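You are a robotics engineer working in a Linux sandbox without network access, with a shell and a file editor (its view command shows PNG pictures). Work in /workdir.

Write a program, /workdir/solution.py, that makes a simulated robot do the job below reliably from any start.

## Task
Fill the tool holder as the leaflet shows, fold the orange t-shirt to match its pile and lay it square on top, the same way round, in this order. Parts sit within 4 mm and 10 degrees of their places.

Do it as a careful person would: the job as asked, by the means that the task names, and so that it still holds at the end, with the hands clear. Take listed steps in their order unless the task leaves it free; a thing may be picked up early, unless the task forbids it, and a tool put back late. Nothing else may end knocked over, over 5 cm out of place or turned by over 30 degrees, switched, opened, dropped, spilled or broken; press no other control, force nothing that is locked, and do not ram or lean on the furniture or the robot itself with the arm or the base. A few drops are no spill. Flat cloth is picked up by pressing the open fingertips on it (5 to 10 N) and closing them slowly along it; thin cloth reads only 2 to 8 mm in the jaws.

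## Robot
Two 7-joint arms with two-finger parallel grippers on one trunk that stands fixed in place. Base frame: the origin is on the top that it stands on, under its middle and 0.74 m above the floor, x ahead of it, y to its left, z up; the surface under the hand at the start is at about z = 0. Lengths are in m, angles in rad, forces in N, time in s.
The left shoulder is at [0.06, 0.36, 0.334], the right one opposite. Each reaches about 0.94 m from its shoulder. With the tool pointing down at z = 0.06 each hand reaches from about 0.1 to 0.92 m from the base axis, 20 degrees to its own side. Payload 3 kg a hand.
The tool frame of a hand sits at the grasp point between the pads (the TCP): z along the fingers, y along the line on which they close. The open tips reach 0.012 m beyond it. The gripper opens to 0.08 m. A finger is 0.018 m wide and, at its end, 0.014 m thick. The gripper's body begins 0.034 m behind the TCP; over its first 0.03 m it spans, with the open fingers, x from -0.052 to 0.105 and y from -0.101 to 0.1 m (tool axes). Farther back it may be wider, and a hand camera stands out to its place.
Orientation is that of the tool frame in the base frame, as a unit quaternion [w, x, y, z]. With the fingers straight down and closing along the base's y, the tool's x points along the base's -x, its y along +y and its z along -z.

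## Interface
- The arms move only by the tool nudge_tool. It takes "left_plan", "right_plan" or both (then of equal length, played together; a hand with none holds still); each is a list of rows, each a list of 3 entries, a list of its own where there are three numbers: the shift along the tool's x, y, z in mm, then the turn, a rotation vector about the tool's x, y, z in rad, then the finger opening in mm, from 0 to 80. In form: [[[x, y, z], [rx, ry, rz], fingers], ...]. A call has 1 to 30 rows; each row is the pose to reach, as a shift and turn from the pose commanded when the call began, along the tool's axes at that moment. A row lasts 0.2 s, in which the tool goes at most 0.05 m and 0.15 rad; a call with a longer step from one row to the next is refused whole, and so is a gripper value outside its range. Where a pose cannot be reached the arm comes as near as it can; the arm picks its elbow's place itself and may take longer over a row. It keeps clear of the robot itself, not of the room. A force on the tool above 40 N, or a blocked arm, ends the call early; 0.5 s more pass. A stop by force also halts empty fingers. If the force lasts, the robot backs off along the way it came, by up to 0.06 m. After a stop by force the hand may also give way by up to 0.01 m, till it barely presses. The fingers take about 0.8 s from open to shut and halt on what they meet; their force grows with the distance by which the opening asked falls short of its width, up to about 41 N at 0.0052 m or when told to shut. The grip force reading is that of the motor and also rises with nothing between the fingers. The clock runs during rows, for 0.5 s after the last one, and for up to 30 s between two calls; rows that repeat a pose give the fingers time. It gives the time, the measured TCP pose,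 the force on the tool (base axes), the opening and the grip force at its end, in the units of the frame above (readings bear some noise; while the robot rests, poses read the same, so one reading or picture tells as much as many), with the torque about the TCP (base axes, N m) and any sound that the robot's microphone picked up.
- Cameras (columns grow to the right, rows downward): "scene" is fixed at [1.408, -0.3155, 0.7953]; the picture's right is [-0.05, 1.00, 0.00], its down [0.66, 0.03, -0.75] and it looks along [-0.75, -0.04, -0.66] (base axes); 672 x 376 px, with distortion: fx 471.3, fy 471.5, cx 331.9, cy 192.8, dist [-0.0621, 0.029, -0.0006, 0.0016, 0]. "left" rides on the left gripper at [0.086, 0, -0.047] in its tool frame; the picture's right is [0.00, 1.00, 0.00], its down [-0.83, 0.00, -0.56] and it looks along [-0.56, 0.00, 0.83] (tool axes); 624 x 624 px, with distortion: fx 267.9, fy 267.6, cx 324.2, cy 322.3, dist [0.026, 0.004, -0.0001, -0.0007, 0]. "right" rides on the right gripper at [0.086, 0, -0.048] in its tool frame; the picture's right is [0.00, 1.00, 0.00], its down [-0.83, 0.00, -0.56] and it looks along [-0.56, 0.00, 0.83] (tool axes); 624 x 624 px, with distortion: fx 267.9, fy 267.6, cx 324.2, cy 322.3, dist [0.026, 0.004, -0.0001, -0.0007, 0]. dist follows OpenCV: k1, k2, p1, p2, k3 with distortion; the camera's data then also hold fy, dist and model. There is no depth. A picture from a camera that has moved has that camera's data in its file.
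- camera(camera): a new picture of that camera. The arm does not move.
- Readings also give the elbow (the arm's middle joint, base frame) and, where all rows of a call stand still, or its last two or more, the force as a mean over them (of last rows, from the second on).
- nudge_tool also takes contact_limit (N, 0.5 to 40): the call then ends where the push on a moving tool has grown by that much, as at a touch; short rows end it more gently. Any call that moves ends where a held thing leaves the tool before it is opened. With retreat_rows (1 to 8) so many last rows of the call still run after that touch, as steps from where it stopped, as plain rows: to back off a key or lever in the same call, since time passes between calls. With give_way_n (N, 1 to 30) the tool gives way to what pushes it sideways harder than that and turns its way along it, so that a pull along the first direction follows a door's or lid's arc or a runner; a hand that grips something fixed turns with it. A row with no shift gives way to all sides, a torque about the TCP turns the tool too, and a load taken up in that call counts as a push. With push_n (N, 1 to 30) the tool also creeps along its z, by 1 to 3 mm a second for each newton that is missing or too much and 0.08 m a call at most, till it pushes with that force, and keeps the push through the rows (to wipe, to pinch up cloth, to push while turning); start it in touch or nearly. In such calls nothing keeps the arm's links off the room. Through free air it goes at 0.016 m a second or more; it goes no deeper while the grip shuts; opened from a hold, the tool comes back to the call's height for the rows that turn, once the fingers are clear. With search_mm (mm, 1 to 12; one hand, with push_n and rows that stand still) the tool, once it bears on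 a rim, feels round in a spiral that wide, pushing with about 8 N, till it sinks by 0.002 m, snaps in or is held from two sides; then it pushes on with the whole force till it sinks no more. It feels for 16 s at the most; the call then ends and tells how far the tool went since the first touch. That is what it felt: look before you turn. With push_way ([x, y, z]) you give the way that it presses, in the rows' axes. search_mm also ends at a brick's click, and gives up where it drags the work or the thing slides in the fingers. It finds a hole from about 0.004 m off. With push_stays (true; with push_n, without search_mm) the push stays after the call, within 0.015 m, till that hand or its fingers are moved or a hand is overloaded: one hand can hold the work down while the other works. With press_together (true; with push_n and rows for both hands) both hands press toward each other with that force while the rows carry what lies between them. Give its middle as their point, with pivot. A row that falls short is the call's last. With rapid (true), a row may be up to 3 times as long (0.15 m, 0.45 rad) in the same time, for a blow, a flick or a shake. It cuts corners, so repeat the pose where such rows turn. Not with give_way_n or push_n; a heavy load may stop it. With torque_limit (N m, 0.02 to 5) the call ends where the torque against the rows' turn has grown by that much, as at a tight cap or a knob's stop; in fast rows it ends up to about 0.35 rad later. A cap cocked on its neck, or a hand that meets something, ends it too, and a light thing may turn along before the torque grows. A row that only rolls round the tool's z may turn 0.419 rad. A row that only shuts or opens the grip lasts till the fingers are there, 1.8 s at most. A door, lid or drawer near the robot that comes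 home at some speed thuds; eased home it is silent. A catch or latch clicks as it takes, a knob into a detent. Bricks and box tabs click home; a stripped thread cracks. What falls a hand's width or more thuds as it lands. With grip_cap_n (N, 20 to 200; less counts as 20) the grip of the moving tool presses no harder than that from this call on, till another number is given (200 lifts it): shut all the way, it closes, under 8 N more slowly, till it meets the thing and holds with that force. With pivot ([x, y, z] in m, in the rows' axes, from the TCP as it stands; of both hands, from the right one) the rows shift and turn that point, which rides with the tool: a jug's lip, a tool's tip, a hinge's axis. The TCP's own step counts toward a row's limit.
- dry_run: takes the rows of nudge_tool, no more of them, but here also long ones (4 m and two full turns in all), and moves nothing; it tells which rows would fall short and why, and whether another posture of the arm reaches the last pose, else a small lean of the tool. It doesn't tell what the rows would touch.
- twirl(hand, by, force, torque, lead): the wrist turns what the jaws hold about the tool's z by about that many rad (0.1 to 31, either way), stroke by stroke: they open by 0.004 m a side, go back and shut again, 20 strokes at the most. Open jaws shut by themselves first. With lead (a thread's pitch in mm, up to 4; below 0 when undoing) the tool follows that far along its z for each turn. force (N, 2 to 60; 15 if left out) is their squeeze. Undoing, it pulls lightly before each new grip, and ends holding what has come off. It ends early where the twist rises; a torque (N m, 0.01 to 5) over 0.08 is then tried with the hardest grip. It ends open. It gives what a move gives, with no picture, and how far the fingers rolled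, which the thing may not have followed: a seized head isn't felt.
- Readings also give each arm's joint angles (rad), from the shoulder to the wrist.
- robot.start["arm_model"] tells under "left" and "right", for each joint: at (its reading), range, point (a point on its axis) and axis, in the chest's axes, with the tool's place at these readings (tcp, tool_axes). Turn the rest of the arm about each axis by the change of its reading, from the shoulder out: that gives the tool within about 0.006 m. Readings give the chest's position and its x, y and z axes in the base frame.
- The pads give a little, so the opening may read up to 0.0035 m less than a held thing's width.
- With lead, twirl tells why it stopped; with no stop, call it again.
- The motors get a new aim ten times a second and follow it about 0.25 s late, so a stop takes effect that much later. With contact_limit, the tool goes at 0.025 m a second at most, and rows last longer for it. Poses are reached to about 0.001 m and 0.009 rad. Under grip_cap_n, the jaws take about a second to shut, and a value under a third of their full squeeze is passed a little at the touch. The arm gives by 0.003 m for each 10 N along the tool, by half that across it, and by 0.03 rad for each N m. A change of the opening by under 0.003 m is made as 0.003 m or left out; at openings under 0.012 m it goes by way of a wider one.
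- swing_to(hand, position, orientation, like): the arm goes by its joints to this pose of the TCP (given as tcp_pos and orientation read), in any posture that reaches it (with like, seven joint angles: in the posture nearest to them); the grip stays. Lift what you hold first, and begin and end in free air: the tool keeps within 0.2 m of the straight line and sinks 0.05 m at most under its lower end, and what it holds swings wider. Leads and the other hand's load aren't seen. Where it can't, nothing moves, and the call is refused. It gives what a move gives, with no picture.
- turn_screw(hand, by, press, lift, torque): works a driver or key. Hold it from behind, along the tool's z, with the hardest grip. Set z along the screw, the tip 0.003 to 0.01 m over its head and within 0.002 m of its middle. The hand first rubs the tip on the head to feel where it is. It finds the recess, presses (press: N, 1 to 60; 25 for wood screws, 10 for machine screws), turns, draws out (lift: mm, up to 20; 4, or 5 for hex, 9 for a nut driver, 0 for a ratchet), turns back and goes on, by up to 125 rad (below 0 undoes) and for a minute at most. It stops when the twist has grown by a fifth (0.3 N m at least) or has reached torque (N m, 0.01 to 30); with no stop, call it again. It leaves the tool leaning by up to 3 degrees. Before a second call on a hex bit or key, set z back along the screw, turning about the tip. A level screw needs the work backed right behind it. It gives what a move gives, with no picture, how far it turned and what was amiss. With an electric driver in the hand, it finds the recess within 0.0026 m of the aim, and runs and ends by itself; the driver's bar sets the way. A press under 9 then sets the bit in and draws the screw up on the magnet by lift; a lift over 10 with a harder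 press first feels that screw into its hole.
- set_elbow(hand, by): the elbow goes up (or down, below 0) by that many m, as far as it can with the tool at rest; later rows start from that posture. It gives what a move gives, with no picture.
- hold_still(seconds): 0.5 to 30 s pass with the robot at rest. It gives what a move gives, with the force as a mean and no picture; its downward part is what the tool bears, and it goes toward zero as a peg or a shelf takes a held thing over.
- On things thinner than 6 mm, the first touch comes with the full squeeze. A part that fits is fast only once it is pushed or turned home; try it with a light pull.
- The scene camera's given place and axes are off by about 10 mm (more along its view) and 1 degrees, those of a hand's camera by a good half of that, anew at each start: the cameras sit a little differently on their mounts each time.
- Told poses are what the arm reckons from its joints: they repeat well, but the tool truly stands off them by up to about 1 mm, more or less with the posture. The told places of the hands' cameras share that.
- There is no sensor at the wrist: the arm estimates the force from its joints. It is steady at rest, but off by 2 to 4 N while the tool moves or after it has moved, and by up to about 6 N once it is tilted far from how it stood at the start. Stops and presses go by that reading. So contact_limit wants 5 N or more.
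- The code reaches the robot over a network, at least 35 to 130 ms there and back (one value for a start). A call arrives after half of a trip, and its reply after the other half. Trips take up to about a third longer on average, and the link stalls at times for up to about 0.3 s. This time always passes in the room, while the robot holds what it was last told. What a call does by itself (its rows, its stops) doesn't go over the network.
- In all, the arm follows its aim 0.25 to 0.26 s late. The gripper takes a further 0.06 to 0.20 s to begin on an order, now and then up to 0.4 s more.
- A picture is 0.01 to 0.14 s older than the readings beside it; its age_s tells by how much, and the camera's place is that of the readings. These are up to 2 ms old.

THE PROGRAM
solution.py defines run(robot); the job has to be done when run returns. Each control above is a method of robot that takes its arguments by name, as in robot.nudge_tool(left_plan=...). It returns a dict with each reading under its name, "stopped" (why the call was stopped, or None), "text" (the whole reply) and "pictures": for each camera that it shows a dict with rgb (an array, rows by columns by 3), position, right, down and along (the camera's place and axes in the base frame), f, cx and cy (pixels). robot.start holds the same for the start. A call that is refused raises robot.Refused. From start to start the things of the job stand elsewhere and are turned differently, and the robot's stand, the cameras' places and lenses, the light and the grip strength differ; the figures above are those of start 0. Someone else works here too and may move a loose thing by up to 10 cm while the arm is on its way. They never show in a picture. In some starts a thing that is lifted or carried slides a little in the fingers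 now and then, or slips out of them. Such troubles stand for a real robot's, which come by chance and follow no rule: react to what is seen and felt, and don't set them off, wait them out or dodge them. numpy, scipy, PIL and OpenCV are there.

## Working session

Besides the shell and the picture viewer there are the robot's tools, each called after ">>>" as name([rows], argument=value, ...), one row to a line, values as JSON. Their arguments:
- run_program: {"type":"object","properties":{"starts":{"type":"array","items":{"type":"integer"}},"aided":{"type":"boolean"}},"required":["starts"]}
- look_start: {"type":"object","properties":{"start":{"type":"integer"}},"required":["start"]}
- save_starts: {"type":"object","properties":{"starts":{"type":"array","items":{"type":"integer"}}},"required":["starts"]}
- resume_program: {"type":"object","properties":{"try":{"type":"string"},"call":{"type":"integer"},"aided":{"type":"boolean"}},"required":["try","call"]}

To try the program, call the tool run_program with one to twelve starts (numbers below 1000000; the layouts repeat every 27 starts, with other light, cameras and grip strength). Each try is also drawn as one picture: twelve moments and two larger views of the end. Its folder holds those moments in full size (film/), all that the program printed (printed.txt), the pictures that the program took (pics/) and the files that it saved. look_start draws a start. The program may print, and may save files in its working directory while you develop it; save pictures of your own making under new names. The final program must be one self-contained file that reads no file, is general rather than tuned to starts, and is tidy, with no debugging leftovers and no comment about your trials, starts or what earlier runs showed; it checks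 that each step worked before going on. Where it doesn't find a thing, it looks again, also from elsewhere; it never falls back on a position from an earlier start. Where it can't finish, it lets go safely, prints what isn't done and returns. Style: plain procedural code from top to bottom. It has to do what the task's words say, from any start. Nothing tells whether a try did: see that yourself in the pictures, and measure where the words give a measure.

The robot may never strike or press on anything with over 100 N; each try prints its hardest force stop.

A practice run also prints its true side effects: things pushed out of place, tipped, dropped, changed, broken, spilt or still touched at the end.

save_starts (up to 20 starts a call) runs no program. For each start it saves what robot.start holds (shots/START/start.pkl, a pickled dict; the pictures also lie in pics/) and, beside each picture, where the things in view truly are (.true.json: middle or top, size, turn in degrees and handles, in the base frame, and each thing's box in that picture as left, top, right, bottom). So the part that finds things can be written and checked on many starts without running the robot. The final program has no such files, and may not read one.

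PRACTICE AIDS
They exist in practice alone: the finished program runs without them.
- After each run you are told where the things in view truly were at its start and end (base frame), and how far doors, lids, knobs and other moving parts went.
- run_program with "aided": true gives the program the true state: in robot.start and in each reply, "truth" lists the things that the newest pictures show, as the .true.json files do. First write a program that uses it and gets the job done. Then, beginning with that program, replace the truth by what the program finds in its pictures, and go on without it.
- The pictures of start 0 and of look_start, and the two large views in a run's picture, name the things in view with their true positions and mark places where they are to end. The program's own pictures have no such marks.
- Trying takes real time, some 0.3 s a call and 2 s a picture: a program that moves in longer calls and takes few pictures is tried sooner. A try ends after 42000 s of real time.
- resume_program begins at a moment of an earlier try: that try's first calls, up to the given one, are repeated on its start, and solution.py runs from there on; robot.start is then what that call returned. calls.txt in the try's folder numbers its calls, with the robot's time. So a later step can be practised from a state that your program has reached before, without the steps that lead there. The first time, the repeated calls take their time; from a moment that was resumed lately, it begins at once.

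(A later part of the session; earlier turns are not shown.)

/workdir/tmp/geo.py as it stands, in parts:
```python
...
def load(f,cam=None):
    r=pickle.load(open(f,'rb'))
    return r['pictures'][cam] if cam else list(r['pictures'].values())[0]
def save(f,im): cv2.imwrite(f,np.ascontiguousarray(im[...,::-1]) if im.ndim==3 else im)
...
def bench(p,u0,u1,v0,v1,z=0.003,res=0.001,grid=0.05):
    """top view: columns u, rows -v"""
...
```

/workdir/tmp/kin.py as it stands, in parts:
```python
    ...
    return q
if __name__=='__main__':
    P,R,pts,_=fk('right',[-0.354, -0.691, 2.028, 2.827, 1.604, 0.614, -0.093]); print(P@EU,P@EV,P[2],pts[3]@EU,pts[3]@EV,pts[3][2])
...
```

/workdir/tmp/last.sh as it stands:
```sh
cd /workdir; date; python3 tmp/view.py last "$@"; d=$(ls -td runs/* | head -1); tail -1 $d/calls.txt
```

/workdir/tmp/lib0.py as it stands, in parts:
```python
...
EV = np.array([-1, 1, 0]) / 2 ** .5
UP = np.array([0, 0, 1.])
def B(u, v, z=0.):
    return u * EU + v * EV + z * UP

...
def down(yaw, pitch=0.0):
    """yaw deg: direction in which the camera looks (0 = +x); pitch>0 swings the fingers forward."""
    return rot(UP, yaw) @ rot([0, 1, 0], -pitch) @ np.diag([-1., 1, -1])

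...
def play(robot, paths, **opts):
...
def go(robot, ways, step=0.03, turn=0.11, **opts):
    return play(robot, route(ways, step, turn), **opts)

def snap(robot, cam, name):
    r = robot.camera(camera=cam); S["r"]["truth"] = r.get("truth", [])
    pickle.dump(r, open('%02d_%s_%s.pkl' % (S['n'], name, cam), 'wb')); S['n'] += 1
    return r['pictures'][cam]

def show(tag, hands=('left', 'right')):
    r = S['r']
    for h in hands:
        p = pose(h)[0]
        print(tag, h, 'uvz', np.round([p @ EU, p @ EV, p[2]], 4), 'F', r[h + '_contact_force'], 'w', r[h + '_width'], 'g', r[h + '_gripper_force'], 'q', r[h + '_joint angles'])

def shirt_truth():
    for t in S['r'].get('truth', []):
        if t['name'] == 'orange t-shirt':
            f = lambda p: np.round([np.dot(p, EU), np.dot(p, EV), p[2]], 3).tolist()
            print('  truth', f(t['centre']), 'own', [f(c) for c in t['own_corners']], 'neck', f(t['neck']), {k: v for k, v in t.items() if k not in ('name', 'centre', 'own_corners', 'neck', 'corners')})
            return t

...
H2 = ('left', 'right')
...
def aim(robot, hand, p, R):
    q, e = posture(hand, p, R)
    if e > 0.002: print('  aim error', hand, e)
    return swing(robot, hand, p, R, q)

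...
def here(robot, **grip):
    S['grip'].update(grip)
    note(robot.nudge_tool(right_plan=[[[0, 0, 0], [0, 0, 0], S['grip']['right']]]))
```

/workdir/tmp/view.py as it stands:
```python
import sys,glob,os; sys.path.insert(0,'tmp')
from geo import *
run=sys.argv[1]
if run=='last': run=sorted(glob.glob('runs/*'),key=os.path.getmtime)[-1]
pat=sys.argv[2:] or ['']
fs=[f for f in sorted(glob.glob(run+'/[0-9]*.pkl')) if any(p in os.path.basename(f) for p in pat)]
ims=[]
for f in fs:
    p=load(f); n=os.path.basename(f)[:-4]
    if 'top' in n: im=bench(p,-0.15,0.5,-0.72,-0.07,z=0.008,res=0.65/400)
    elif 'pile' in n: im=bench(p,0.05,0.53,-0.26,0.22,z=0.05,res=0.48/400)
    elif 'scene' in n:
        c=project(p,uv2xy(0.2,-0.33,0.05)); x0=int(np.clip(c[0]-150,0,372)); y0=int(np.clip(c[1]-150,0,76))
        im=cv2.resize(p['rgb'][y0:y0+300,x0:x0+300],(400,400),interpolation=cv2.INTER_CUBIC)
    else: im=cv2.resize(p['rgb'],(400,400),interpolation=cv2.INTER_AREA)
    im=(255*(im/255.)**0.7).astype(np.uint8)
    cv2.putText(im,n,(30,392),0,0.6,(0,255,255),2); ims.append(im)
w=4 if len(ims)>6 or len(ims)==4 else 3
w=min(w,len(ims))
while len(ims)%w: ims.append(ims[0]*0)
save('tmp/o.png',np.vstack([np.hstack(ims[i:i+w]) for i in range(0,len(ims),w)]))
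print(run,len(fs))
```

>>> resume_program(try="runs/020_start2", call=68, aided=true)

```text
start 2: the program ran to its end; ended at 166 s after 22 calls; force stops 0; side effects: none; picture: runs/025_start2/film.png
truly, at the start (base frame, m): chalk reel middle [0.88, -0.347, 0.016], turned 143.0 degrees; pocket tape middle [0.802, -0.402, 0.015], turned 140.0 degrees; plumb bob middle [0.751, -0.324, 0.013], turned 132.0 degrees; white crayon middle [0.741, -0.263, 0.009], turned 135.0 degrees; black crayon middle [0.661, -0.269, 0.009], turned 133.0 degrees; chalk flask middle [0.9, -0.477, 0.051], turned 157.0 degrees; orange t-shirt middle [0.418, -0.19, 0.002], its own corners (two of the hem, then the upper outer ends) [[0.473, 0.122, 0.002], [0.73, -0.136, 0.003], [0.522, -0.474, 0.003], [0.134, -0.086, 0.003]], the middle of its top edge [0.259, -0.349, 0.002], 100% lying open; tool holder leaflet middle [0.52, -0.769, 0.133], turned 137.0 degrees
truly, at the end (base frame, m): chalk reel middle [0.88, -0.347, 0.016], turned 143.0 degrees; pocket tape middle [0.802, -0.402, 0.015], turned 140.0 degrees; plumb bob middle [0.751, -0.324, 0.013], turned 132.0 degrees; white crayon middle [0.741, -0.263, 0.009], turned 135.0 degrees; black crayon middle [0.661, -0.269, 0.009], turned 133.0 degrees; chalk flask middle [0.9, -0.477, 0.051], turned 157.0 degrees; orange t-shirt middle [0.217, 0.112, 0.043], its own corners (two of the hem, then the upper outer ends) [[0.335, 0.179, 0.015], [0.29, 0.222, 0.035], [0.269, 0.091, 0.014], [0.197, 0.16, 0.054]], the middle of its top edge [0.303, 0.183, 0.036], 23% lying open; folded orange t-shirt middle [0.161, 0.168, 0.031], turned 129.0 degrees; folded orange t-shirt middle [0.166, 0.167, 0.01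], turned 127.0 degrees
touch left uvz [ 0.3852 -0.2435  0.0207] F [-0.4, -0.5, 2.2] w 0.0655 g 0.0 q [0.517, 0.447, 0.058, 2.471, -0.105, 0.225, -1.684]
touch right uvz [ 0.2257 -0.2377  0.0212] F [-0.9, -1.7, 5.3] w 0.0661 g 0.7 q [0.909, 0.412, 0.005, 2.546, -0.044, 0.182, 0.173]
shut left uvz [ 0.385  -0.2692  0.0205] F [-1.2, 0.4, 7.1] w 0.0085 g 21.5 q [0.524, 0.485, 0.063, 2.389, -0.108, 0.267, -1.677]
shut right uvz [ 0.2268 -0.2633  0.0206] F [-0.8, 1.0, 10.3] w 0.0102 g 21.2 q [0.822, 0.412, 0.03, 2.55, -0.037, 0.176, 0.099]
  short right 0.0041 0.006 [] [0.974, 0.103, 0.105, 2.787, -0.01, 0.253, 0.302]
  truth [0.233, -0.223, 0.039] own [[0.366, -0.252, 0.002], [0.366, -0.199, 0.049], [0.253, -0.279, 0.01], [0.251, -0.19, 0.069]] neck [0.346, -0.216, 0.014] {'top_z': 0.112, 'lies_open': 0.19}
on left uvz [ 0.3151 -0.0293  0.0752] F [-1.8, -0.4, 0.0] w 0.0082 g 21.5 q [0.574, -0.103, 0.155, 3.037, -0.002, 0.464, -1.628]
on right uvz [ 0.1496 -0.0235  0.0746] F [1.3, 0.2, 0.3] w 0.0099 g 20.3 q [1.077, 0.279, 0.379, 2.588, 0.646, 0.173, 0.019]
  truth [0.231, -0.071, 0.049] own [[0.361, -0.107, 0.017], [0.363, -0.042, 0.039], [0.251, -0.125, 0.023], [0.252, -0.025, 0.061]] neck [0.344, -0.082, 0.039] {'top_z': 0.104, 'lies_open': 0.2}
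  pile [([0.233, 0.005, 0.031], -6.0), ([0.235, 0.001, 0.01], -8.0)]
  short left 0.0503 0.021 ["left hand out of reach, approached as far as the arm can: row 6 (row 6: the arm would meet the robot's body; short by 0.005 m and 0.0 rad)"] [1.85, -0.225, -1.372, 3.035, -0.651, 0.48, -1.213]
  short right 0.0459 0.015 ["left hand out of reach, approached as far as the arm can: row 6 (row 6: the arm would meet the robot's body; short by 0.005 m and 0.0 rad)"] [1.136, 0.314, 0.346, 2.56, 0.616, 0.145, 0.072]
off left uvz [ 0.3178 -0.02    0.067 ] F [1.6, 3.2, 18.0] w 0.0486 g 0.0 q [1.85, -0.225, -1.372, 3.035, -0.651, 0.48, -1.213]
off right uvz [ 0.152  -0.0091  0.0688] F [5.3, -3.9, 12.4] w 0.0502 g 1.5 q [1.136, 0.314, 0.346, 2.56, 0.616, 0.145, 0.072]
  truth [0.232, -0.069, 0.045] own [[0.361, -0.109, 0.013], [0.363, -0.046, 0.037], [0.25, -0.126, 0.021], [0.254, -0.023, 0.054]] neck [0.344, -0.086, 0.038] {'top_z': 0.092, 'lies_open': 0.22}
  pile [([0.233, 0.005, 0.031], -6.0), ([0.235, 0.001, 0.01], -8.0)]
  short left 0.004 0.025 [] [1.182, -0.967, -0.937, 2.833, -0.805, 1.192, -1.447]
  short right 0.0072 0.018 [] [0.948, -0.3, 0.079, 2.646, 0.052, 0.801, 0.197]
```

```bash
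cd /workdir; sh tmp/last.sh d_ e_ g_ h_ pile
```

```text
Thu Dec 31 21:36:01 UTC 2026
runs/025_start2 8
90 166.2 s camera
```

View /workdir/tmp/o.png

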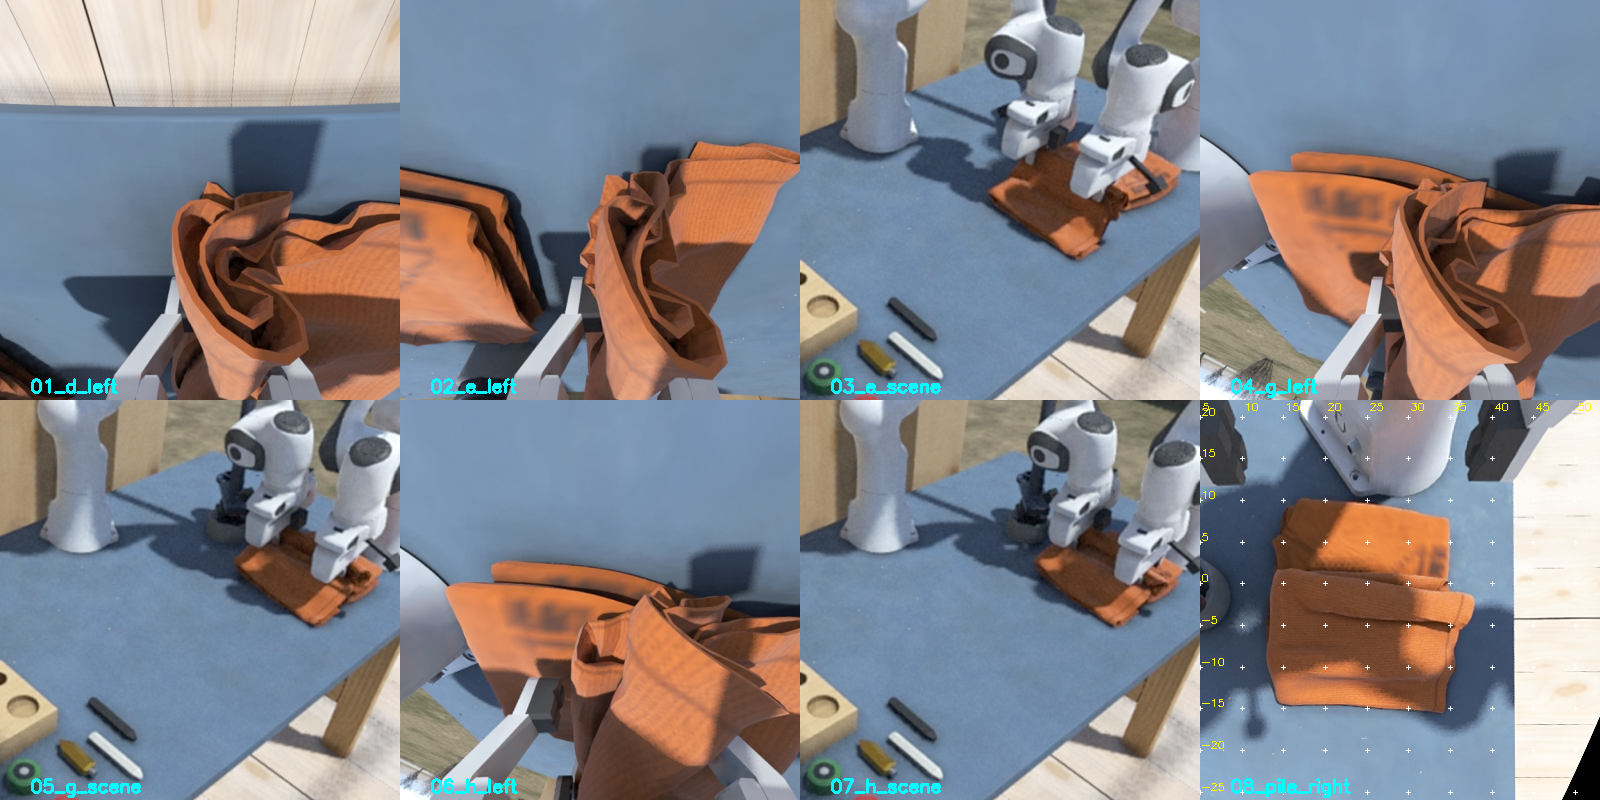

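```bash
cd /workdir; for r in 007 008 009 010 011; do echo "== $r $(tail -1 runs/${r}_start2/calls.txt)"; sed -n '/^def run/,$p' runs/${r}_start2/solution.py | cut -c1-260; done
```

```text
== 007 12 33.0 s camera
def run(robot):
    note(robot.start)
    vc = -0.43
    RL = down(45); RR = down(45, -25)
    go(robot, {'left': [(B(0.405, -0.256, 0.1), RL, 40), (B(0.405, -0.256, 0.03),)]})
    go(robot, {'right': [(B(0.2, -0.45, 0.2), RR, 40), (B(0.1, -0.25, 0.08),), (B(0.052, -0.172, 0.05),), (B(0.052, -0.172, 0.03),)]})
    show('above')
    pinch(robot, ['left', 'right'])
    snap(robot, 'left', 'pinch'); snap(robot, 'right', 'pinch')
    go(robot, {h: [(pose(h)[0] + UP * 0.04 - EV * 0.01,)] for h in ('left', 'right')}, step=0.01)
    show('lift')
    snap(robot, 'left', 'lift'); snap(robot, 'right', 'lift'); snap(robot, 'scene', 'lift')
    shirt_truth()
== 008 19 46.7 s camera
def run(robot):
    note(robot.start)
    S['grip'] = {'left': 0, 'right': 0}
    vf = -0.412 + 0.1075
    paths = {}
    for h, d in (('left', 0.048), ('right', 0.132)):
        p, R = pose(h)
        u = p @ EU
        a0 = np.arctan2(p[2] - 0.014, p @ EV - vf)
        paths[h] = [(B(u, vf + d * np.cos(a), 0.024 + 0.75 * d * np.sin(a)), R, 0) for a in np.linspace(a0, np.pi, 14)[1:]]
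    play(robot, {h: p[:6] for h, p in paths.items()})
    show('mid'); snap(robot, 'scene', 'mid'); shirt_truth()
    play(robot, {h: p[6:] for h, p in paths.items()})
    show('end'); snap(robot, 'scene', 'end'); snap(robot, 'left', 'end');  shirt_truth()
    play(robot, {h: [(pose(h)[0] + UP * z - EV * y, pose(h)[1], w) for z, y, w in ((0, 0, 15), (0, 0.003, 30), (0.003, 0.008, 40), (0.01, 0.012, 40), (0.03, 0.015, 40), (0.06, 0.015, 40))] for h in paths})
    go(robot, {'left': [(B(0.38, -0.3, 0.3), down(-45, -10))], 'right': [(B(0.15, -0.48, 0.3), down(0, -34))]}, step=0.045, turn=0.14)
    snap(robot, 'scene', 'done'); snap(robot, 'left', 'top'); snap(robot, 'right', 'top'); shirt_truth()
== 009 28 65.0 s camera
def run(robot):
    note(robot.start)
    S['grip'] = {'left': 0, 'right': 0}
    P = {h: pose(h) for h in H2}
    def at(h, dv, z): return B(P[h][0] @ EU, P[h][0] @ EV + dv, z)
    Z = {'left': 0.0165, 'right': 0.0185}
    go(robot, {h: [(at(h, 0, Z[h]),)] for h in H2}, step=0.004)
    show('pressed')
    go(robot, {h: [(at(h, 0.07, Z[h]),)] for h in H2}, step=0.012)
    show('slid'); snap(robot, 'scene', 'slid'); shirt_truth()
    play(robot, {h: [(at(h, 0.07 - y, Z[h] + z), P[h][1], w) for z, y, w in ((0.008, 0, 0), (0.008, 0, 15), (0.008, 0.008, 25), (0.008, 0.02, 25), (0.008, 0.035, 25), (0.01, 0.05, 25), (0.03, 0.06, 40), (0.06, 0.06, 40))] for h in H2})
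    go(robot, {'left': [(B(0.38, -0.4, 0.25), down(0, -10))], 'right': [(B(0.15, -0.48, 0.25), down(0, -34))]}, step=0.045, turn=0.14)
    snap(robot, 'right', 'top'); t = shirt_truth()
    c = np.array(t['own_corners']); c[:, 2] = 0
    vc = np.dot(t['neck'], EV)
    hem = c[1] - EU * 0.015; tip = c[2] + EU * 0.016 + EV * 0.004
    go(robot, {'left': [(hem + UP * 0.08, down(45))], 'right': [(tip + UP * 0.08, down(45, -10))]}, step=0.045, turn=0.14)
    grab(robot, {'left': (hem, -EV, down(45), 0.024), 'right': (tip, -EV, down(45, -10), 0.024)}, z={'left': 0.0125, 'right': 0.0135})
    snap(robot, 'left', 'pinch'); snap(robot, 'right', 'pinch'); shirt_truth()
    vf = vc - 0.105
    paths = {}
    for h in H2:
        p, R = pose(h)
        u = p @ EU; d = vf - p @ EV
        paths[h] = [(B(u, vf - d * np.cos(a), 0.024 + 0.75 * d * np.sin(a)), R if h == 'left' else down(45, -10 - 20 * min(1, a / 2)), 0) for a in np.linspace(0, np.pi, 14)]
        e, R, _ = paths[h][-1]
        paths[h] += [(e + EV * y + UP * z, R, w) for z, y, w in ((0, 0, 0), (0.002, 0, 15), (0.002, 0.008, 25), (0.002, 0.02, 25), (0.002, 0.035, 25), (0.004, 0.05, 25), (0.03, 0.06, 40), (0.06, 0.06, 40))]
    play(robot, paths)
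    show('folded')
    go(robot, {'left': [(B(0.38, -0.25, 0.3), down(-45, -10))], 'right': [(B(0.15, -0.48, 0.3), down(0, -34))]}, step=0.045, turn=0.14)
    snap(robot, 'scene', 'done'); snap(robot, 'left', 'top'); snap(robot, 'right', 'top'); shirt_truth()
== 010 39 81.9 s camera
def run(robot):
    note(robot.start)
    S['grip'] = {'left': 40, 'right': 40}
    vc = -0.345
    R = {'left': down(-45, 8), 'right': down(135, 8)}
    V = {'left': vc + 0.075, 'right': vc - 0.075}
    go(robot, {'right': [(B(0.35, -0.5, 0.2), down(60)), (B(0.41, -0.45, 0.1), R['right'])]}, step=0.045, turn=0.14)
    grab(robot, {h: (B(0.419, V[h]), EU, R[h], 0.026) for h in H2}, w=36, z=0.015)
    snap(robot, 'left', 'pinch'); snap(robot, 'right', 'pinch'); shirt_truth()
    u0 = 0.393; s = 0.09
    go(robot, {h: [(B(u0 + 0.005, V[h], 0.028),), (B(u0 + s, V[h], 0.03),)] for h in H2}, step=0.02)
    show('pulled'); snap(robot, 'scene', 'pulled'); shirt_truth()
    u1 = -0.066 + s + 0.026
    m, d = (u0 + s + u1) / 2, (u0 + s - u1) / 2
    paths = {h: [(B(m + d * np.cos(a), V[h], 0.03 + 0.005 * a / np.pi + 0.62 * d * np.sin(a)), R[h], 0) for a in np.linspace(0, np.pi, 22)[1:]] for h in H2}
    play(robot, {h: p[:12] for h, p in paths.items()})
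    snap(robot, 'scene', 'mid'); shirt_truth()
    play(robot, {h: p[12:] for h, p in paths.items()})
    show('end'); snap(robot, 'scene', 'end'); shirt_truth()
    play(robot, {h: [(B(u1 - y, V[h], 0.035 + z), R[h], w) for z, y, w in ((0, 0, 0), (0.002, 0, 15), (0.002, 0.008, 25), (0.002, 0.02, 25), (0.002, 0.035, 25), (0.004, 0.05, 25), (0.03, 0.05, 40), (0.06, 0.03, 40))] for h in H2})
    go(robot, {'left': [(B(0.15, -0.25, 0.15),), (B(0.25, -0.27, 0.3), down(-45, -10))], 'right': [(B(0.15, -0.5, 0.15), down(90)), (B(0.2, -0.55, 0.25), down(45, -34))]}, step=0.045, turn=0.14)
    snap(robot, 'scene', 'done'); snap(robot, 'left', 'top'); snap(robot, 'right', 'top'); shirt_truth()
== 011 56 102.5 s nudge_tool
def run(robot):
    note(robot.start)
    vc = -0.345
    go(robot, {'left': [(B(0.45, -0.27, 0.2), down(-45, 8))]})
    for name, R, like, dv in (('A', down(135, 8), [0.6, 0.8, 0, 1.7, 0, 0.7, -1.8], 0), ('B', down(135, 8), [1.2, 0.9, -0.7, 1.7, 0.5, 0.7, -1.8], 0), ('C', down(-45, -15), [0.6, 0.8, 0, 1.7, 0, 0.7, 1.3], 0),
                          ('D', rot(EV, 15) @ down(135, 8), [0.6, 0.8, 0, 1.7, 0, 0.7, -1.8], 0), ('E', down(135, 8), [0.2, 0.9, 0.7, 1.7, -0.5, 0.7, -1.8], 0)):
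        go(robot, {'left': [(B(0.45, -0.25, 0.2),)]})
        swing(robot, 'right', B(0.45, -0.44 + dv, 0.15), R, like)
        el(name, 'right')
        for u, z in ((0.45, 0.08), (0.36, 0.15), (0.27, 0.17), (0.18, 0.15), (0.12, 0.11), (0.08, 0.06), (0.05, 0.05)):
            go(robot, {'left': [(B(u, -0.27 + dv, z),)], 'right': [(B(u, -0.42 + dv, z),)]})
            el(name, 'right')
        go(robot, {'left': [(B(0.25, -0.22, 0.2),)]})
        go(robot, {'right': [(B(0.25, -0.5, 0.2),)]})
```

```bash
cd /workdir; cat > tmp/data.py <<'E'
import glob,pickle,numpy as np,os
def rundir(s):
    return [d for d in glob.glob('/workdir/runs/01[567]_start%d'%s)][0]
def pic(s,name):
    f=glob.glob(rundir(s)+'/[0-9]*_'+name+'*.pkl')[0]
    r=pickle.load(open(f,'rb')); p=list(r['pictures'].values())[0]; p['truth']=r.get('truth',[])
    return p
def truth(s):
    return {t['name']:t for n in ('over_right','shirt_right','pile_left','clear_scene') for t in pic(s,n)['truth']}
E
python3 - <<'E'
import sys; sys.path.insert(0,'tmp')
from geo import *; from data import *
ims=[bench(pic(s,n),0.0,0.28,-1.0,-0.68,z=0.05,res=0.0007,grid=0.02) for s,n in ((2,'holder-45'),(2,'holder45'),(2,'holder135'),(9,'holder135'))]
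save('tmp/o.png',np.hstack(ims))
E
```

```text
(no output)
```

View /workdir/tmp/o.png

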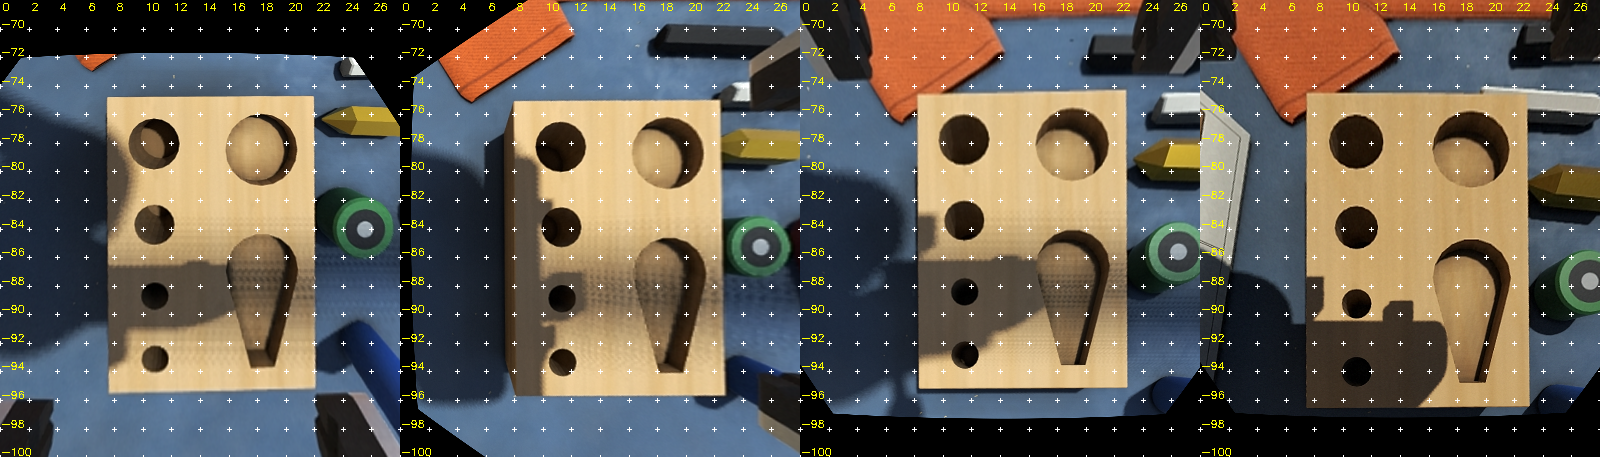

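```bash
cd /workdir; cat > tmp/vis.py <<'E'
import numpy as np, cv2
from scipy.optimize import least_squares
from scipy.ndimage import map_coordinates, gaussian_filter1d
EU=np.array([1,1,0])/2**.5; EV=np.array([-1,1,0])/2**.5; UP=np.array([0,0,1.])
def view(p,mount):
    """camera place and axes with the mount correction"""
    A=np.array([p['right'],p['down'],p['along']],float)
    return dict(p,place=p['position']+mount[:3]@A,axes=cv2.Rodrigues(np.array(mount[3:6],float))[0]@A)
def project(c,P):
    q=(np.asarray(P,float)-c['place'])@c['axes'].T
    z=np.maximum(q[...,2],1e-3); x=q[...,0]/z; y=q[...,1]/z
    k1,k2,p1,p2,k3=c['dist']; r2=np.minimum(x*x+y*y,4)
    d=1+r2*(k1+r2*(k2+r2*k3))
    return np.stack([(x*d+2*p1*x*y+p2*(r2+2*x*x))*c['f']+c['cx'],(y*d+p1*(r2+2*y*y)+2*p2*x*y)*c['fy']+c['cy']],-1)
def sample(im,uv):
    return cv2.remap(im,uv[...,0].astype(np.float32),uv[...,1].astype(np.float32),cv2.INTER_LINEAR)
def clear(uv):
    x,y=uv[...,0],uv[...,1]
    return (x>6)&(x<617)&(y>6)&(y<515)&((y<380)|(abs(x-324)<65))
def edges(c,P,T,reach):
    uv=project(c,P); t=project(c,P+1e-3*T)-uv; t/=np.linalg.norm(t,axis=1,keepdims=True)+1e-9
    n=np.c_[t[:,1],-t[:,0]]
    s=np.arange(-reach-2,reach+2.1,0.5)
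    im=c['rgb'].astype(np.float32)
    prof=sum(sample(im,uv[:,None]+s[None,:,None]*n[:,None]+k*t[:,None]) for k in (-1,0,1))/3
    g=np.linalg.norm(gaussian_filter1d(prof,1.5,axis=1,order=1),axis=2)
    rel=g/(np.linalg.norm(gaussian_filter1d(prof,6,axis=1),axis=2)+25)
    peak=(g>=np.roll(g,1,1))&(g>np.roll(g,-1,1))&(abs(s)<=reach)
    score=rel*peak*(1-0.5*(s/reach)**2)
    i=np.clip(score.argmax(1),1,len(s)-2); k=np.arange(len(P))
    a,b,d=g[k,i-1],g[k,i],g[k,i+1]
    off=s[i]+0.25*(a-d)/np.minimum(a-2*b+d,-1e-6)
    ok=(score[k,i]>0.02)&clear(uv)
    return uv+off[:,None]*n,n,ok
E
cat > tmp/fitgeo.py <<'E'
import sys; sys.path.insert(0,'tmp')
from vis import *; from data import *; import geo
G0=np.array([0.073,0.1035,0.05, -0.041,0.0707,0.0175, -0.041,0.014,0.0137, -0.041,-0.0364,0.0095, -0.041,-0.0805,0.0095, 0.035,0.067,0.0252, 0.035,-0.018,0.0252,-0.0875,0.009])
def model(G):
    A,Bh,H=G[:3]; P=[];T=[]
    def line(p,q,n):
        p,q=np.array(p),np.array(q)
        for t in (np.arange(n)+.5)/n*.94+.03: P.append(p+t*(q-p)); T.append((q-p)/np.linalg.norm(q-p))
    def arc(a,b,r,t0,t1,n):
        for t in t0+(np.arange(n)+.5)/n*(t1-t0): P.append([a+r*np.cos(t),b+r*np.sin(t)]); T.append([-np.sin(t),np.cos(t)])
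    c=[(-A,-Bh),(A,-Bh),(A,Bh),(-A,Bh)]
    for i in range(4): line(c[i],c[(i+1)%4],24)
    for k in range(5): arc(*G[3+3*k:6+3*k],0,2*np.pi,20)
    a,b,r,e,w=G[18:23]; arc(a,b,r,0,np.pi,12)
    for s in (-1,1): line((a+s*r*.95,b-r*.31),(a+s*w,e),8)
    line((a-w*.8,e),(a+w*.8,e),3)
    P=np.array(P);T=np.array(T)
    return np.c_[P,np.full(len(P),H)],np.c_[T,np.zeros(len(P))]
def placed(PT,h):
    c,s=np.cos(h[2]),np.sin(h[2]); R=np.array([[c,-s,0],[s,c,0],[0,0,1]])
    return PT[0]@R.T+[h[0],h[1],0],PT[1]@R.T
def coarse(c,PT):
    """oriented edge match on a top view"""
    res=0.002; n=260; o=np.array([0.7-n*res/2,-0.5-n*res/2,PT[0][0,2]])
    i,j=np.meshgrid(np.arange(n),np.arange(n)); W=o+np.stack([i*res,j*res,0*i],-1)
    im=np.log(sample(cv2.GaussianBlur(c['rgb'],(0,0),0.8),project(c,W)).astype(np.float32)+12)
    wood=cv2.GaussianBlur((np.clip((im[...,0]-im[...,2])/0.25,-1,1)),(0,0),1)
    L=im.mean(2); dark=np.clip(cv2.GaussianBlur(L,(0,0),7)-cv2.GaussianBlur(L,(0,0),1.5),-0.3,0.3)/0.3
    best=None
    for yaw in np.radians(np.arange(0,360,5)):
        k=np.zeros((151,151),np.float32); k2=k.copy()
        R=np.array([[np.cos(yaw),-np.sin(yaw)],[np.sin(yaw),np.cos(yaw)]])
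        ab=np.stack(np.meshgrid(np.arange(-75,76),np.arange(-75,76)),-1)*res@R
        d=np.maximum(abs(ab[...,0])-G0[0],abs(ab[...,1])-G0[1])
        k=((d<0)&(d>-0.015))*1.-((d>0.005)&(d<0.02))*1.; k/=abs(k).sum()
        for q in range(4):
            r=np.hypot(ab[...,0]-G0[3+3*q],ab[...,1]-G0[4+3*q])<G0[5+3*q]*.7; k2+=r/r.sum()/4
        sc=cv2.filter2D(wood,-1,k.astype(np.float32))+cv2.filter2D(dark,-1,k2.astype(np.float32))
        y,x=np.unravel_index(sc.argmax(),sc.shape)
        if best is None or sc[y,x]>best[0]: best=(sc[y,x],np.array([o[0]+x*res,o[1]+y*res,yaw]))
    return best
def fit(pics,PT,x,reaches):
    for reach in reaches:
        obs=[edges(view(p,x),*placed(PT,x[6:]),reach) for p in pics]
        def f(x):
            P=placed(PT,x[6:])[0]
            return np.concatenate([((project(view(p,x),P)-uv)*n).sum(1)[ok] for p,(uv,n,ok) in zip(pics,obs)]+[x[:6]/[.006,.006,.01,.01,.01,.01]*0.3])
        s=least_squares(f,x,loss='cauchy',f_scale=max(0.4,reach/6),x_scale=0.01); x=s.x
    return x,s.fun,obs
if __name__=='__main__':
    starts=[0,2,5,9,12,15,18,21]; X={}; PI={}
    G=G0.copy(); G[[0,1]+list(range(3,23))]*=1.08; G[2]=0.036; G0[:]=G; PT=model(G)
    for s in starts:
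        PI[s]=[pic(s,n) for n in ('over','holder-45','holder45','holder135','tools135','far')]
        sc,h=coarse(view(PI[s][0],np.zeros(6)),PT); x=np.r_[np.zeros(6),h]
        x,r,_=fit(PI[s][:1],PT,x,(8,6,4)); x,r,_=fit(PI[s][:4],PT,x,(14,10,8,6,4,3)); X[s]=x
        print(s,round(sc,2),np.round(x,4),np.round(np.median(abs(r)),2))
    from scipy.sparse import lil_matrix
    for reach in (4,3,2,2):
        PT=model(G); obs={s:[edges(view(p,X[s]),*placed(PT,X[s][6:]),reach) for p in PI[s]] for s in starts}
        def f(z):
            PT=model(z[:23]); out=[]
            for k,s in enumerate(starts):
                x=z[23+9*k:32+9*k]; P=placed(PT,x[6:])[0]
                out+=[((project(view(p,x),P)-uv)*n).sum(1)[ok] for p,(uv,n,ok) in zip(PI[s],obs[s])]
            return np.concatenate(out)
        z=np.r_[G,np.concatenate([X[s] for s in starts])]
        sol=least_squares(f,z,loss='cauchy',f_scale=0.5,x_scale=0.01,max_nfev=12); G=sol.x[:23]
        for k,s in enumerate(starts): X[s]=sol.x[23+9*k:32+9*k]
        print(np.round(G*1000,1).tolist(),np.median(abs(sol.fun)))
    for s in starts: print(s,np.round(X[s],4))
    np.save('tmp/G.npy',G)
E
time python3 tmp/fitgeo.py
```

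```text
0 1.82 [ 3.700e-03 -6.700e-03  5.200e-03 -4.100e-03 -2.200e-03  3.000e-04
  7.088e-01 -4.923e-01  7.932e-01] 0.49
2 1.87 [ 0.0018 -0.0083 -0.0039  0.0032 -0.009  -0.0083  0.7092 -0.4925  0.7873] 0.47
5 1.77 [-7.200e-03 -7.000e-04  2.000e-04  3.100e-03  5.900e-03 -1.160e-02
  7.105e-01 -4.937e-01  7.829e-01] 0.52
9 1.8 [ 0.0009 -0.0064  0.0117  0.0147  0.0072  0.0021  0.7091 -0.4922  0.7852] 0.49
12 1.74 [-9.000e-04 -7.000e-03  1.280e-02  3.900e-03 -8.000e-03  1.000e-04
  7.091e-01 -4.927e-01  7.901e-01] 0.49
15 1.62 [-0.0041 -0.0131  0.0189  0.0117 -0.0088  0.0149  0.7085 -0.4921  0.7858] 0.56
18 1.74 [-2.800e-03 -8.000e-03  6.900e-03  9.000e-03 -2.600e-03 -1.000e-04
  7.090e-01 -4.930e-01  7.875e-01] 0.51
21 1.8 [ 0.0129 -0.007   0.0167  0.003   0.0401 -0.0156  0.7153 -0.498   0.7455] 0.55
[77.4, 110.0, 48.6, -42.6, 75.1, 18.6, -42.6, 15.0, 14.7, -42.6, -38.1, 10.0, -42.6, -85.2, 10.1, 37.5, 70.1, 26.6, 37.5, -20.3, 27.0, -93.1, 9.0] 0.21173732800483364
[77.4, 109.9, 49.5, -42.6, 75.0, 18.6, -42.5, 14.9, 14.7, -42.6, -38.1, 10.0, -42.6, -85.2, 10.1, 37.5, 70.0, 26.6, 37.5, -20.3, 27.0, -93.0, 8.9] 0.19828833375830862
[77.4, 109.9, 49.5, -42.6, 75.0, 18.6, -42.5, 14.9, 14.7, -42.6, -38.1, 10.0, -42.6, -85.2, 10.1, 37.5, 70.0, 26.6, 37.5, -20.3, 27.0, -93.0, 8.9] 0.19264892800635236
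[77.4, 109.9, 49.5, -42.6, 75.0, 18.6, -42.5, 14.9, 14.7, -42.6, -38.1, 10.0, -42.6, -85.2, 10.1, 37.5, 70.0, 26.6, 37.5, -20.3, 27.0, -93.0, 8.9] 0.1913050254753819
0 [ 0.0044  0.001  -0.0026 -0.0062  0.0025 -0.0036  0.7084 -0.493   0.7868]
2 [ 2.500e-03 -7.000e-04 -1.170e-02  1.800e-03 -5.000e-03 -1.310e-02
  7.085e-01 -4.931e-01  7.828e-01]
5 [-0.0064  0.0079 -0.0078 -0.0041  0.0084 -0.0071  0.71   -0.4941  0.785 ]
9 [ 0.0012  0.0016  0.0038  0.0109  0.0097  0.0013  0.7085 -0.4928  0.7842]
12 [-2.000e-04  6.000e-04  4.700e-03  2.300e-03 -3.800e-03 -3.800e-03
  7.086e-01 -4.932e-01  7.847e-01]
15 [-0.0039 -0.0049  0.0108  0.0078 -0.0072  0.0132  0.708  -0.4927  0.7837]
18 [-1.800e-03  4.000e-04 -1.100e-03  4.200e-03  3.300e-03 -5.600e-03
  7.083e-01 -4.937e-01  7.819e-01]
21 [ 1.390e-02  1.000e-04  8.700e-03  3.000e-04  4.490e-02 -1.830e-02
  7.143e-01 -4.980e-01  7.410e-01]
real	0m25.846s
user	0m32.922s
sys	0m0.282s
```

```bash
cd /workdir; cat > tmp/cal.py <<'E'
import sys; sys.path.insert(0,'/workdir/tmp')
from vis import *; from data import *
BLOCK=np.array([0.0775,0.110,0.050])
HOLES={'white crayon':(-0.0425,-0.0851,0.0101),'black crayon':(-0.0425,-0.0381,0.0101),'plumb bob':(-0.0425,0.015,0.0147),'chalk flask':(-0.0425,0.075,0.0186),'pocket tape':(0.0375,0.070,0.0266)}
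POCKET=(0.0375,-0.0203,0.027,-0.093,0.009)
def holder_outline():
    A,Bh,H=BLOCK; loops=[]
    t=np.linspace(0.04,0.96,24)[:,None]
    c=np.array([(-A,-Bh),(A,-Bh),(A,Bh),(-A,Bh)])
    curves=[c[i-1]+t*(c[i]-c[i-1]) for i in range(4)]
    w=np.linspace(0,2*np.pi,21)[:-1]; ring=np.c_[np.cos(w),np.sin(w)]
    curves+=[np.array([a,b])+r*ring for a,b,r in HOLES.values()]
    a,b,r,e,half=POCKET
    curves.append(np.array([a,b])+r*ring[:11])
    curves+=[np.linspace((a+s*r*.95,b-r*.31),(a+s*half,e),10)[1:-1] for s in (-1,1)]
    P=np.vstack(curves); T=np.vstack([np.gradient(k,axis=0,edge_order=2) for k in curves]); T/=np.linalg.norm(T,axis=1,keepdims=True)
    return np.c_[P,np.full(len(P),H)],np.c_[T,np.zeros(len(P))]
PT=holder_outline()
def spin(a): return np.array([[np.cos(a),-np.sin(a),0],[np.sin(a),np.cos(a),0],[0,0,1]])
def placed(h): return PT[0]@spin(h[2]).T+[h[0],h[1],0],PT[1]@spin(h[2]).T
def coarse(c,centre,span,yaws):
    res=0.002; n=int((span+0.15)/res)
    g=np.stack(np.meshgrid(np.arange(-n,n+1),np.arange(-n,n+1)),-1)*res
    uv=project(c,np.dstack([g+centre[:2],np.full(g.shape[:2],BLOCK[2])]))
    im=np.log(sample(cv2.GaussianBlur(c['rgb'],(0,0),0.8),uv).astype(np.float32)+12)
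    ok=clear(uv)
    wood=np.clip((im[...,0]-im[...,2])/0.25,-1,1)*ok
    L=im.mean(2); dark=np.clip((cv2.GaussianBlur(L,(0,0),7)-cv2.GaussianBlur(L,(0,0),1.5))/0.3,-1,1)*ok
    best=(-9,None)
    for yaw in yaws:
        ab=g[n-75:n+76,n-75:n+76]@spin(yaw)[:2,:2]
        d=(abs(ab)-BLOCK[:2]).max(2)
        rim=((d<0)&(d>-0.015))*1.-((d>0.005)&(d<0.02)); holes=0
        for a,b,r in list(HOLES.values())[:4]:
            k=np.hypot(ab[...,0]-a,ab[...,1]-b)<r*.7; holes=holes+k/k.sum()/4
        sc=(cv2.filter2D(wood,-1,rim/abs(rim).sum())+cv2.filter2D(dark,-1,holes))[75:-75,75:-75]
        y,x=np.unravel_index(sc.argmax(),sc.shape)
        if sc[y,x]>best[0]: best=(sc[y,x],np.r_[g[y+75,x+75]+centre[:2],yaw])
    return best
SIG=np.array([.006,.006,.01,.01,.01,.01])
def calibrate(pics,h,say=False):
    seen=[]
    for p in pics:
        c=view(p,np.zeros(6)); sc,k=coarse(c,h,0.04,h[2]+np.radians([-4,-2,0,2,4]))
        seen.append(project(c,np.r_[k[:2],BLOCK[2]]))
    f=lambda x:np.concatenate([project(view(p,x),np.r_[x[6:8],BLOCK[2]])-uv for p,uv in zip(pics,seen)]+[x[:6]/SIG*3])
    x=np.r_[least_squares(f,np.r_[np.zeros(6),h[:2]],x_scale=0.01).x,h[2]]
    for reach in (12,9,6,4,3,2):
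        obs=[edges(view(p,x),*placed(x[6:]),reach) for p in pics]
        def f(x):
            P=placed(x[6:])[0]
            return np.concatenate([((project(view(p,x),P)-uv)*n).sum(1)[ok] for p,(uv,n,ok) in zip(pics,obs)]+[x[:6]/SIG*0.3])
        s=least_squares(f,x,loss='cauchy',f_scale=max(0.4,reach/6),x_scale=0.01); x=s.x
    return x,np.sum(abs(s.fun)<0.7)/len(pics)/len(PT[0])
if __name__=='__main__':
    import pickle; out={}
    for s in range(26):
        pics=[pic(s,n) for n in ('over','holder-45','holder45','holder135')]
        sc,h=coarse(view(pics[0],np.zeros(6)),np.array([0.7,-0.45]),0.2,np.radians(np.arange(0,360,5)))
        x,q=calibrate(pics,h); out[s]=x
        print(s,round(sc,2),np.round(x[:6]*1000,1),np.round([x[6:8]@EU[:2],x[6:8]@EV[:2]],4),round(np.degrees(x[8]),2),round(q,2))
    pickle.dump(out,open('tmp/mounts.pkl','wb'))
E
time python3 tmp/cal.py
```

```text
0 1.93 [ 4.4  1.4 -3.1 -6.6  1.9 -2.5] [ 0.1523 -0.8494] 45.15 0.86
1 1.74 [  2.2   6.  -11.5   5.8  -3.1 -10. ] [ 0.1507 -0.85  ] 45.11 0.92
2 1.77 [  2.5  -0.3 -12.2   1.3  -5.1 -12.4] [ 0.1524 -0.8497] 44.88 0.95
3 1.68 [-4.7 -7.5  9.3 10.9 -7.8 10.2] [ 0.1518 -0.8502] 44.87 0.86
4 1.72 [ 1.6  1.6 -9.3 -5.1  5.6  1.2] [ 0.1529 -0.8496] 45.07 0.92
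5 1.74 [ -6.    7.7  -8.3  -1.4  11.6 -13.3] [ 0.1526 -0.8516] 44.57 0.82
6 1.93 [-0.6 -0.9  7.4  6.8 -6.3  5.4] [ 0.2025 -0.8504] 45.31 0.84
7 1.93 [-0.4  1.   5.3 -0.7  1.8 -0.4] [ 0.1542 -0.8496] 44.9 0.88
8 1.92 [  3.5  -1.4   0.   -2.5   1.5 -11.7] [ 0.1523 -0.8509] 45.02 0.88
9 1.89 [ 1.4  1.8  3.3 11.2 10.8  0.4] [ 0.1525 -0.8495] 44.86 0.9
10 1.86 [ 3.   1.1 -2.8  4.6 -7.2 -4. ] [ 0.1523 -0.8498] 44.74 0.91
11 1.73 [-1.2  4.3  5.8 -3.  -2.1 -3.4] [ 0.1527 -0.8497] 44.76 0.91
12 1.89 [-0.1  0.8  4.2  2.3 -3.3 -4.5] [ 0.1523 -0.8498] 44.92 0.87
13 1.72 [ -1.1   0.8 -10.    5.9  -1.7  11.4] [ 0.1532 -0.8498] 45.12 0.95
14 1.96 [ 0.6  0.8  2.1  3.6 -3.7  5.3] [ 0.152  -0.8504] 44.95 0.91
15 1.87 [-3.6 -4.8 10.4  8.6 -5.7 11.9] [ 0.1522 -0.8492] 44.8 0.84
16 1.85 [ 0.7 -2.7 -2.3  2.2  2.4  2.3] [ 0.1541 -0.8483] 45.18 0.92
17 1.77 [-1.2  3.4  7.1  1.9  4.5  4.6] [ 0.1522 -0.8493] 45.12 0.88
18 1.82 [-1.7  0.4 -1.5  5.   3.7 -5.8] [ 0.1517 -0.85  ] 44.78 0.9
19 1.75 [ 6.8  2.9 10.9 -7.  -7.3 -4.8] [ 0.1524 -0.8503] 44.86 0.89
20 1.77 [ 1.8  1.7 -7.9 -1.3 -3.8 -9.4] [ 0.1523 -0.8508] 44.99 0.92
21 1.96 [ 6.3 -5.3  3.  -0.7 -0.4  6.3] [ 0.1531 -0.849 ] 45.11 0.85
22 1.75 [ -3.1   0.6 -11.5  -7.3 -13.7   5.3] [ 0.2013 -0.8506] 45.41 0.71
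23 1.69 [  1.7   3.7 -12.9   1.2  -1.4   1.1] [ 0.1522 -0.8491] 44.95 0.92
24 1.96 [ 2.7  1.8  3.5  3.6  5.8 -0.8] [ 0.1533 -0.8493] 45.01 0.89
25 1.96 [-1.7  1.4  2.1 -5.5 -4.3  4.3] [ 0.1524 -0.8503] 44.89 0.88
real	0m29.415s
user	0m29.462s
sys	0m0.184s
```

```bash
cd /workdir; cat tmp/lib0.py > solution.py; cat >> solution.py <<'E'

def run(robot):
    here(robot, left=70, right=70)
    W = 56
    R = {'left': down(225), 'right': down(45)}
    e = -0.452
    C = {'left': B(0.247, e + W / 2000 - 0.004), 'right': B(0.083, e + W / 2000 - 0.004)}
    go(robot, {'left': [(B(0.35, -0.2, 0.25),)]}, step=0.045)
    aim(robot, 'right', C['right'] + UP * 0.1, R['right'])
    aim(robot, 'left', C['left'] + UP * 0.1 + EU * 0.04, R['left'])
    go(robot, {h: [(C[h] + UP * 0.045, None, W)] for h in H2})
    go(robot, {h: [(C[h] + UP * 0.018,)] for h in H2}, step=0.008)
    show('touch'); snap(robot, 'right', 'b')
    play(robot, {h: [(C[h] + UP * 0.018 + EV * (W - max(w, 12)) / 2000, R[h], w) for w in list(range(W - 6, 7, -6)) + [0, 0, 0]] for h in H2})
    show('shut'); snap(robot, 'right', 'd'); snap(robot, 'left', 'd')
    C = {h: C[h] + EV * (W - 12) / 2000 + EU * (0.003 if h == 'left' else -0.003) for h in H2}
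    d = 0.16
    paths = {h: [(C[h] + B(0.07 * (a / np.pi), d - d * np.cos(a), 0.03 + 0.06 * a / np.pi + 0.62 * d * np.sin(a)), R[h], 0) for a in np.linspace(0, np.pi, 19)] for h in H2}
    play(robot, {h: p[:10] for h, p in paths.items()})
    snap(robot, 'right', 'e'); snap(robot, 'left', 'e'); snap(robot, 'scene', 'e'); shirt_truth()
    play(robot, {h: p[10:] for h, p in paths.items()})
    show('over'); snap(robot, 'right', 'f'); snap(robot, 'left', 'f'); snap(robot, 'scene', 'f'); shirt_truth()
E
```

```text
(no output)
```

>>> resume_program(try="runs/012_start2", call=43, aided=true)

```text
start 2: the program ran to its end; ended at 112 s after 18 calls; force stops 0; side effects: crew tee is still touched; picture: runs/026_start2/film.png
truly, at the start (base frame, m): chalk reel middle [0.88, -0.347, 0.016], turned 143.0 degrees; pocket tape middle [0.802, -0.402, 0.015], turned 140.0 degrees; plumb bob middle [0.751, -0.324, 0.013], turned 132.0 degrees; white crayon middle [0.741, -0.263, 0.009], turned 135.0 degrees; black crayon middle [0.661, -0.269, 0.009], turned 133.0 degrees; chalk flask middle [0.9, -0.477, 0.051], turned 157.0 degrees; orange t-shirt middle [0.418, -0.19, 0.002], its own corners (two of the hem, then the upper outer ends) [[0.473, 0.122, 0.002], [0.73, -0.136, 0.003], [0.522, -0.474, 0.003], [0.134, -0.086, 0.003]], the middle of its top edge [0.259, -0.349, 0.002], 100% lying open; tool holder leaflet middle [0.52, -0.769, 0.133], turned 137.0 degrees
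truly, at the end (base frame, m): chalk reel middle [0.88, -0.347, 0.016], turned 143.0 degrees; pocket tape middle [0.802, -0.402, 0.015], turned 140.0 degrees; plumb bob middle [0.751, -0.324, 0.013], turned 132.0 degrees; white crayon middle [0.741, -0.263, 0.009], turned 135.0 degrees; black crayon middle [0.661, -0.269, 0.009], turned 133.0 degrees; chalk flask middle [0.9, -0.477, 0.051], turned 157.0 degrees; orange t-shirt middle [0.242, 0.067, 0.041], its own corners (two of the hem, then the upper outer ends) [[0.174, -0.064, 0.009], [0.122, -0.002, 0.037], [0.257, 0.006, 0.016], [0.208, 0.08, 0.058]], the middle of its top edge [0.176, -0.016, 0.015], 19% lying open; folded orange t-shirt middle [0.165, 0.164, 0.031], turned 130.0 degrees; folded orange t-shirt middle [0.166, 0.167, 0.01], turned 127.0 degrees
  aim error right 0.03065809602997901
touch left uvz [ 0.2474 -0.4282  0.0205] F [1.9, 0.1, 6.3] w 0.0558 g 1.1 q [0.819, 0.761, 0.045, 1.808, -0.063, 0.578, -1.456]
touch right uvz [ 0.0834 -0.4285  0.0196] F [-1.0, -1.4, 9.4] w 0.0564 g 0.2 q [0.307, 0.29, -0.01, 2.889, -0.248, -0.037, -0.239]
shut left uvz [ 0.2463 -0.4076  0.0203] F [0.0, -0.5, 6.9] w 0.0061 g 17.2 q [0.815, 0.716, 0.051, 1.908, -0.065, 0.51, -1.445]
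shut right uvz [ 0.0839 -0.4067  0.0198] F [2.4, -1.2, 11.8] w 0.007 g 12.7 q [0.454, 0.284, -0.073, 2.915, -0.215, -0.065, -0.185]
  short left 0.005 0.009 [] [0.702, 0.051, 0.108, 2.538, 0.0, 0.56, -1.545]
  truth [0.186, -0.247, 0.073] own [[0.063, -0.299, 0.024], [0.053, -0.255, 0.092], [0.164, -0.255, 0.009], [0.171, -0.245, 0.109]] neck [0.081, -0.279, 0.05] {'top_z': 0.168, 'lies_open': 0.12}
over left uvz [ 0.3202 -0.0856  0.0904] F [-0.4, -2.7, -0.8] w 0.006 g 16.9 q [0.66, -0.096, 0.056, 3.032, 0.021, 0.209, -1.66]
over right uvz [ 0.1499 -0.0863  0.0905] F [0.5, 0.2, 1.4] w 0.0065 g 11.2 q [0.613, 0.194, 0.634, 2.651, -0.325, 0.351, 0.757]
  truth [0.218, -0.124, 0.041] own [[0.078, -0.168, 0.009], [0.085, -0.088, 0.037], [0.186, -0.177, 0.016], [0.204, -0.091, 0.058]] neck [0.113, -0.136, 0.015] {'top_z': 0.104, 'lies_open': 0.19}
```

```bash
cd /workdir; sh tmp/last.sh d_ e_ f_
```

```text
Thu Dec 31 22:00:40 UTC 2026
runs/026_start2 8
61 111.5 s camera
```

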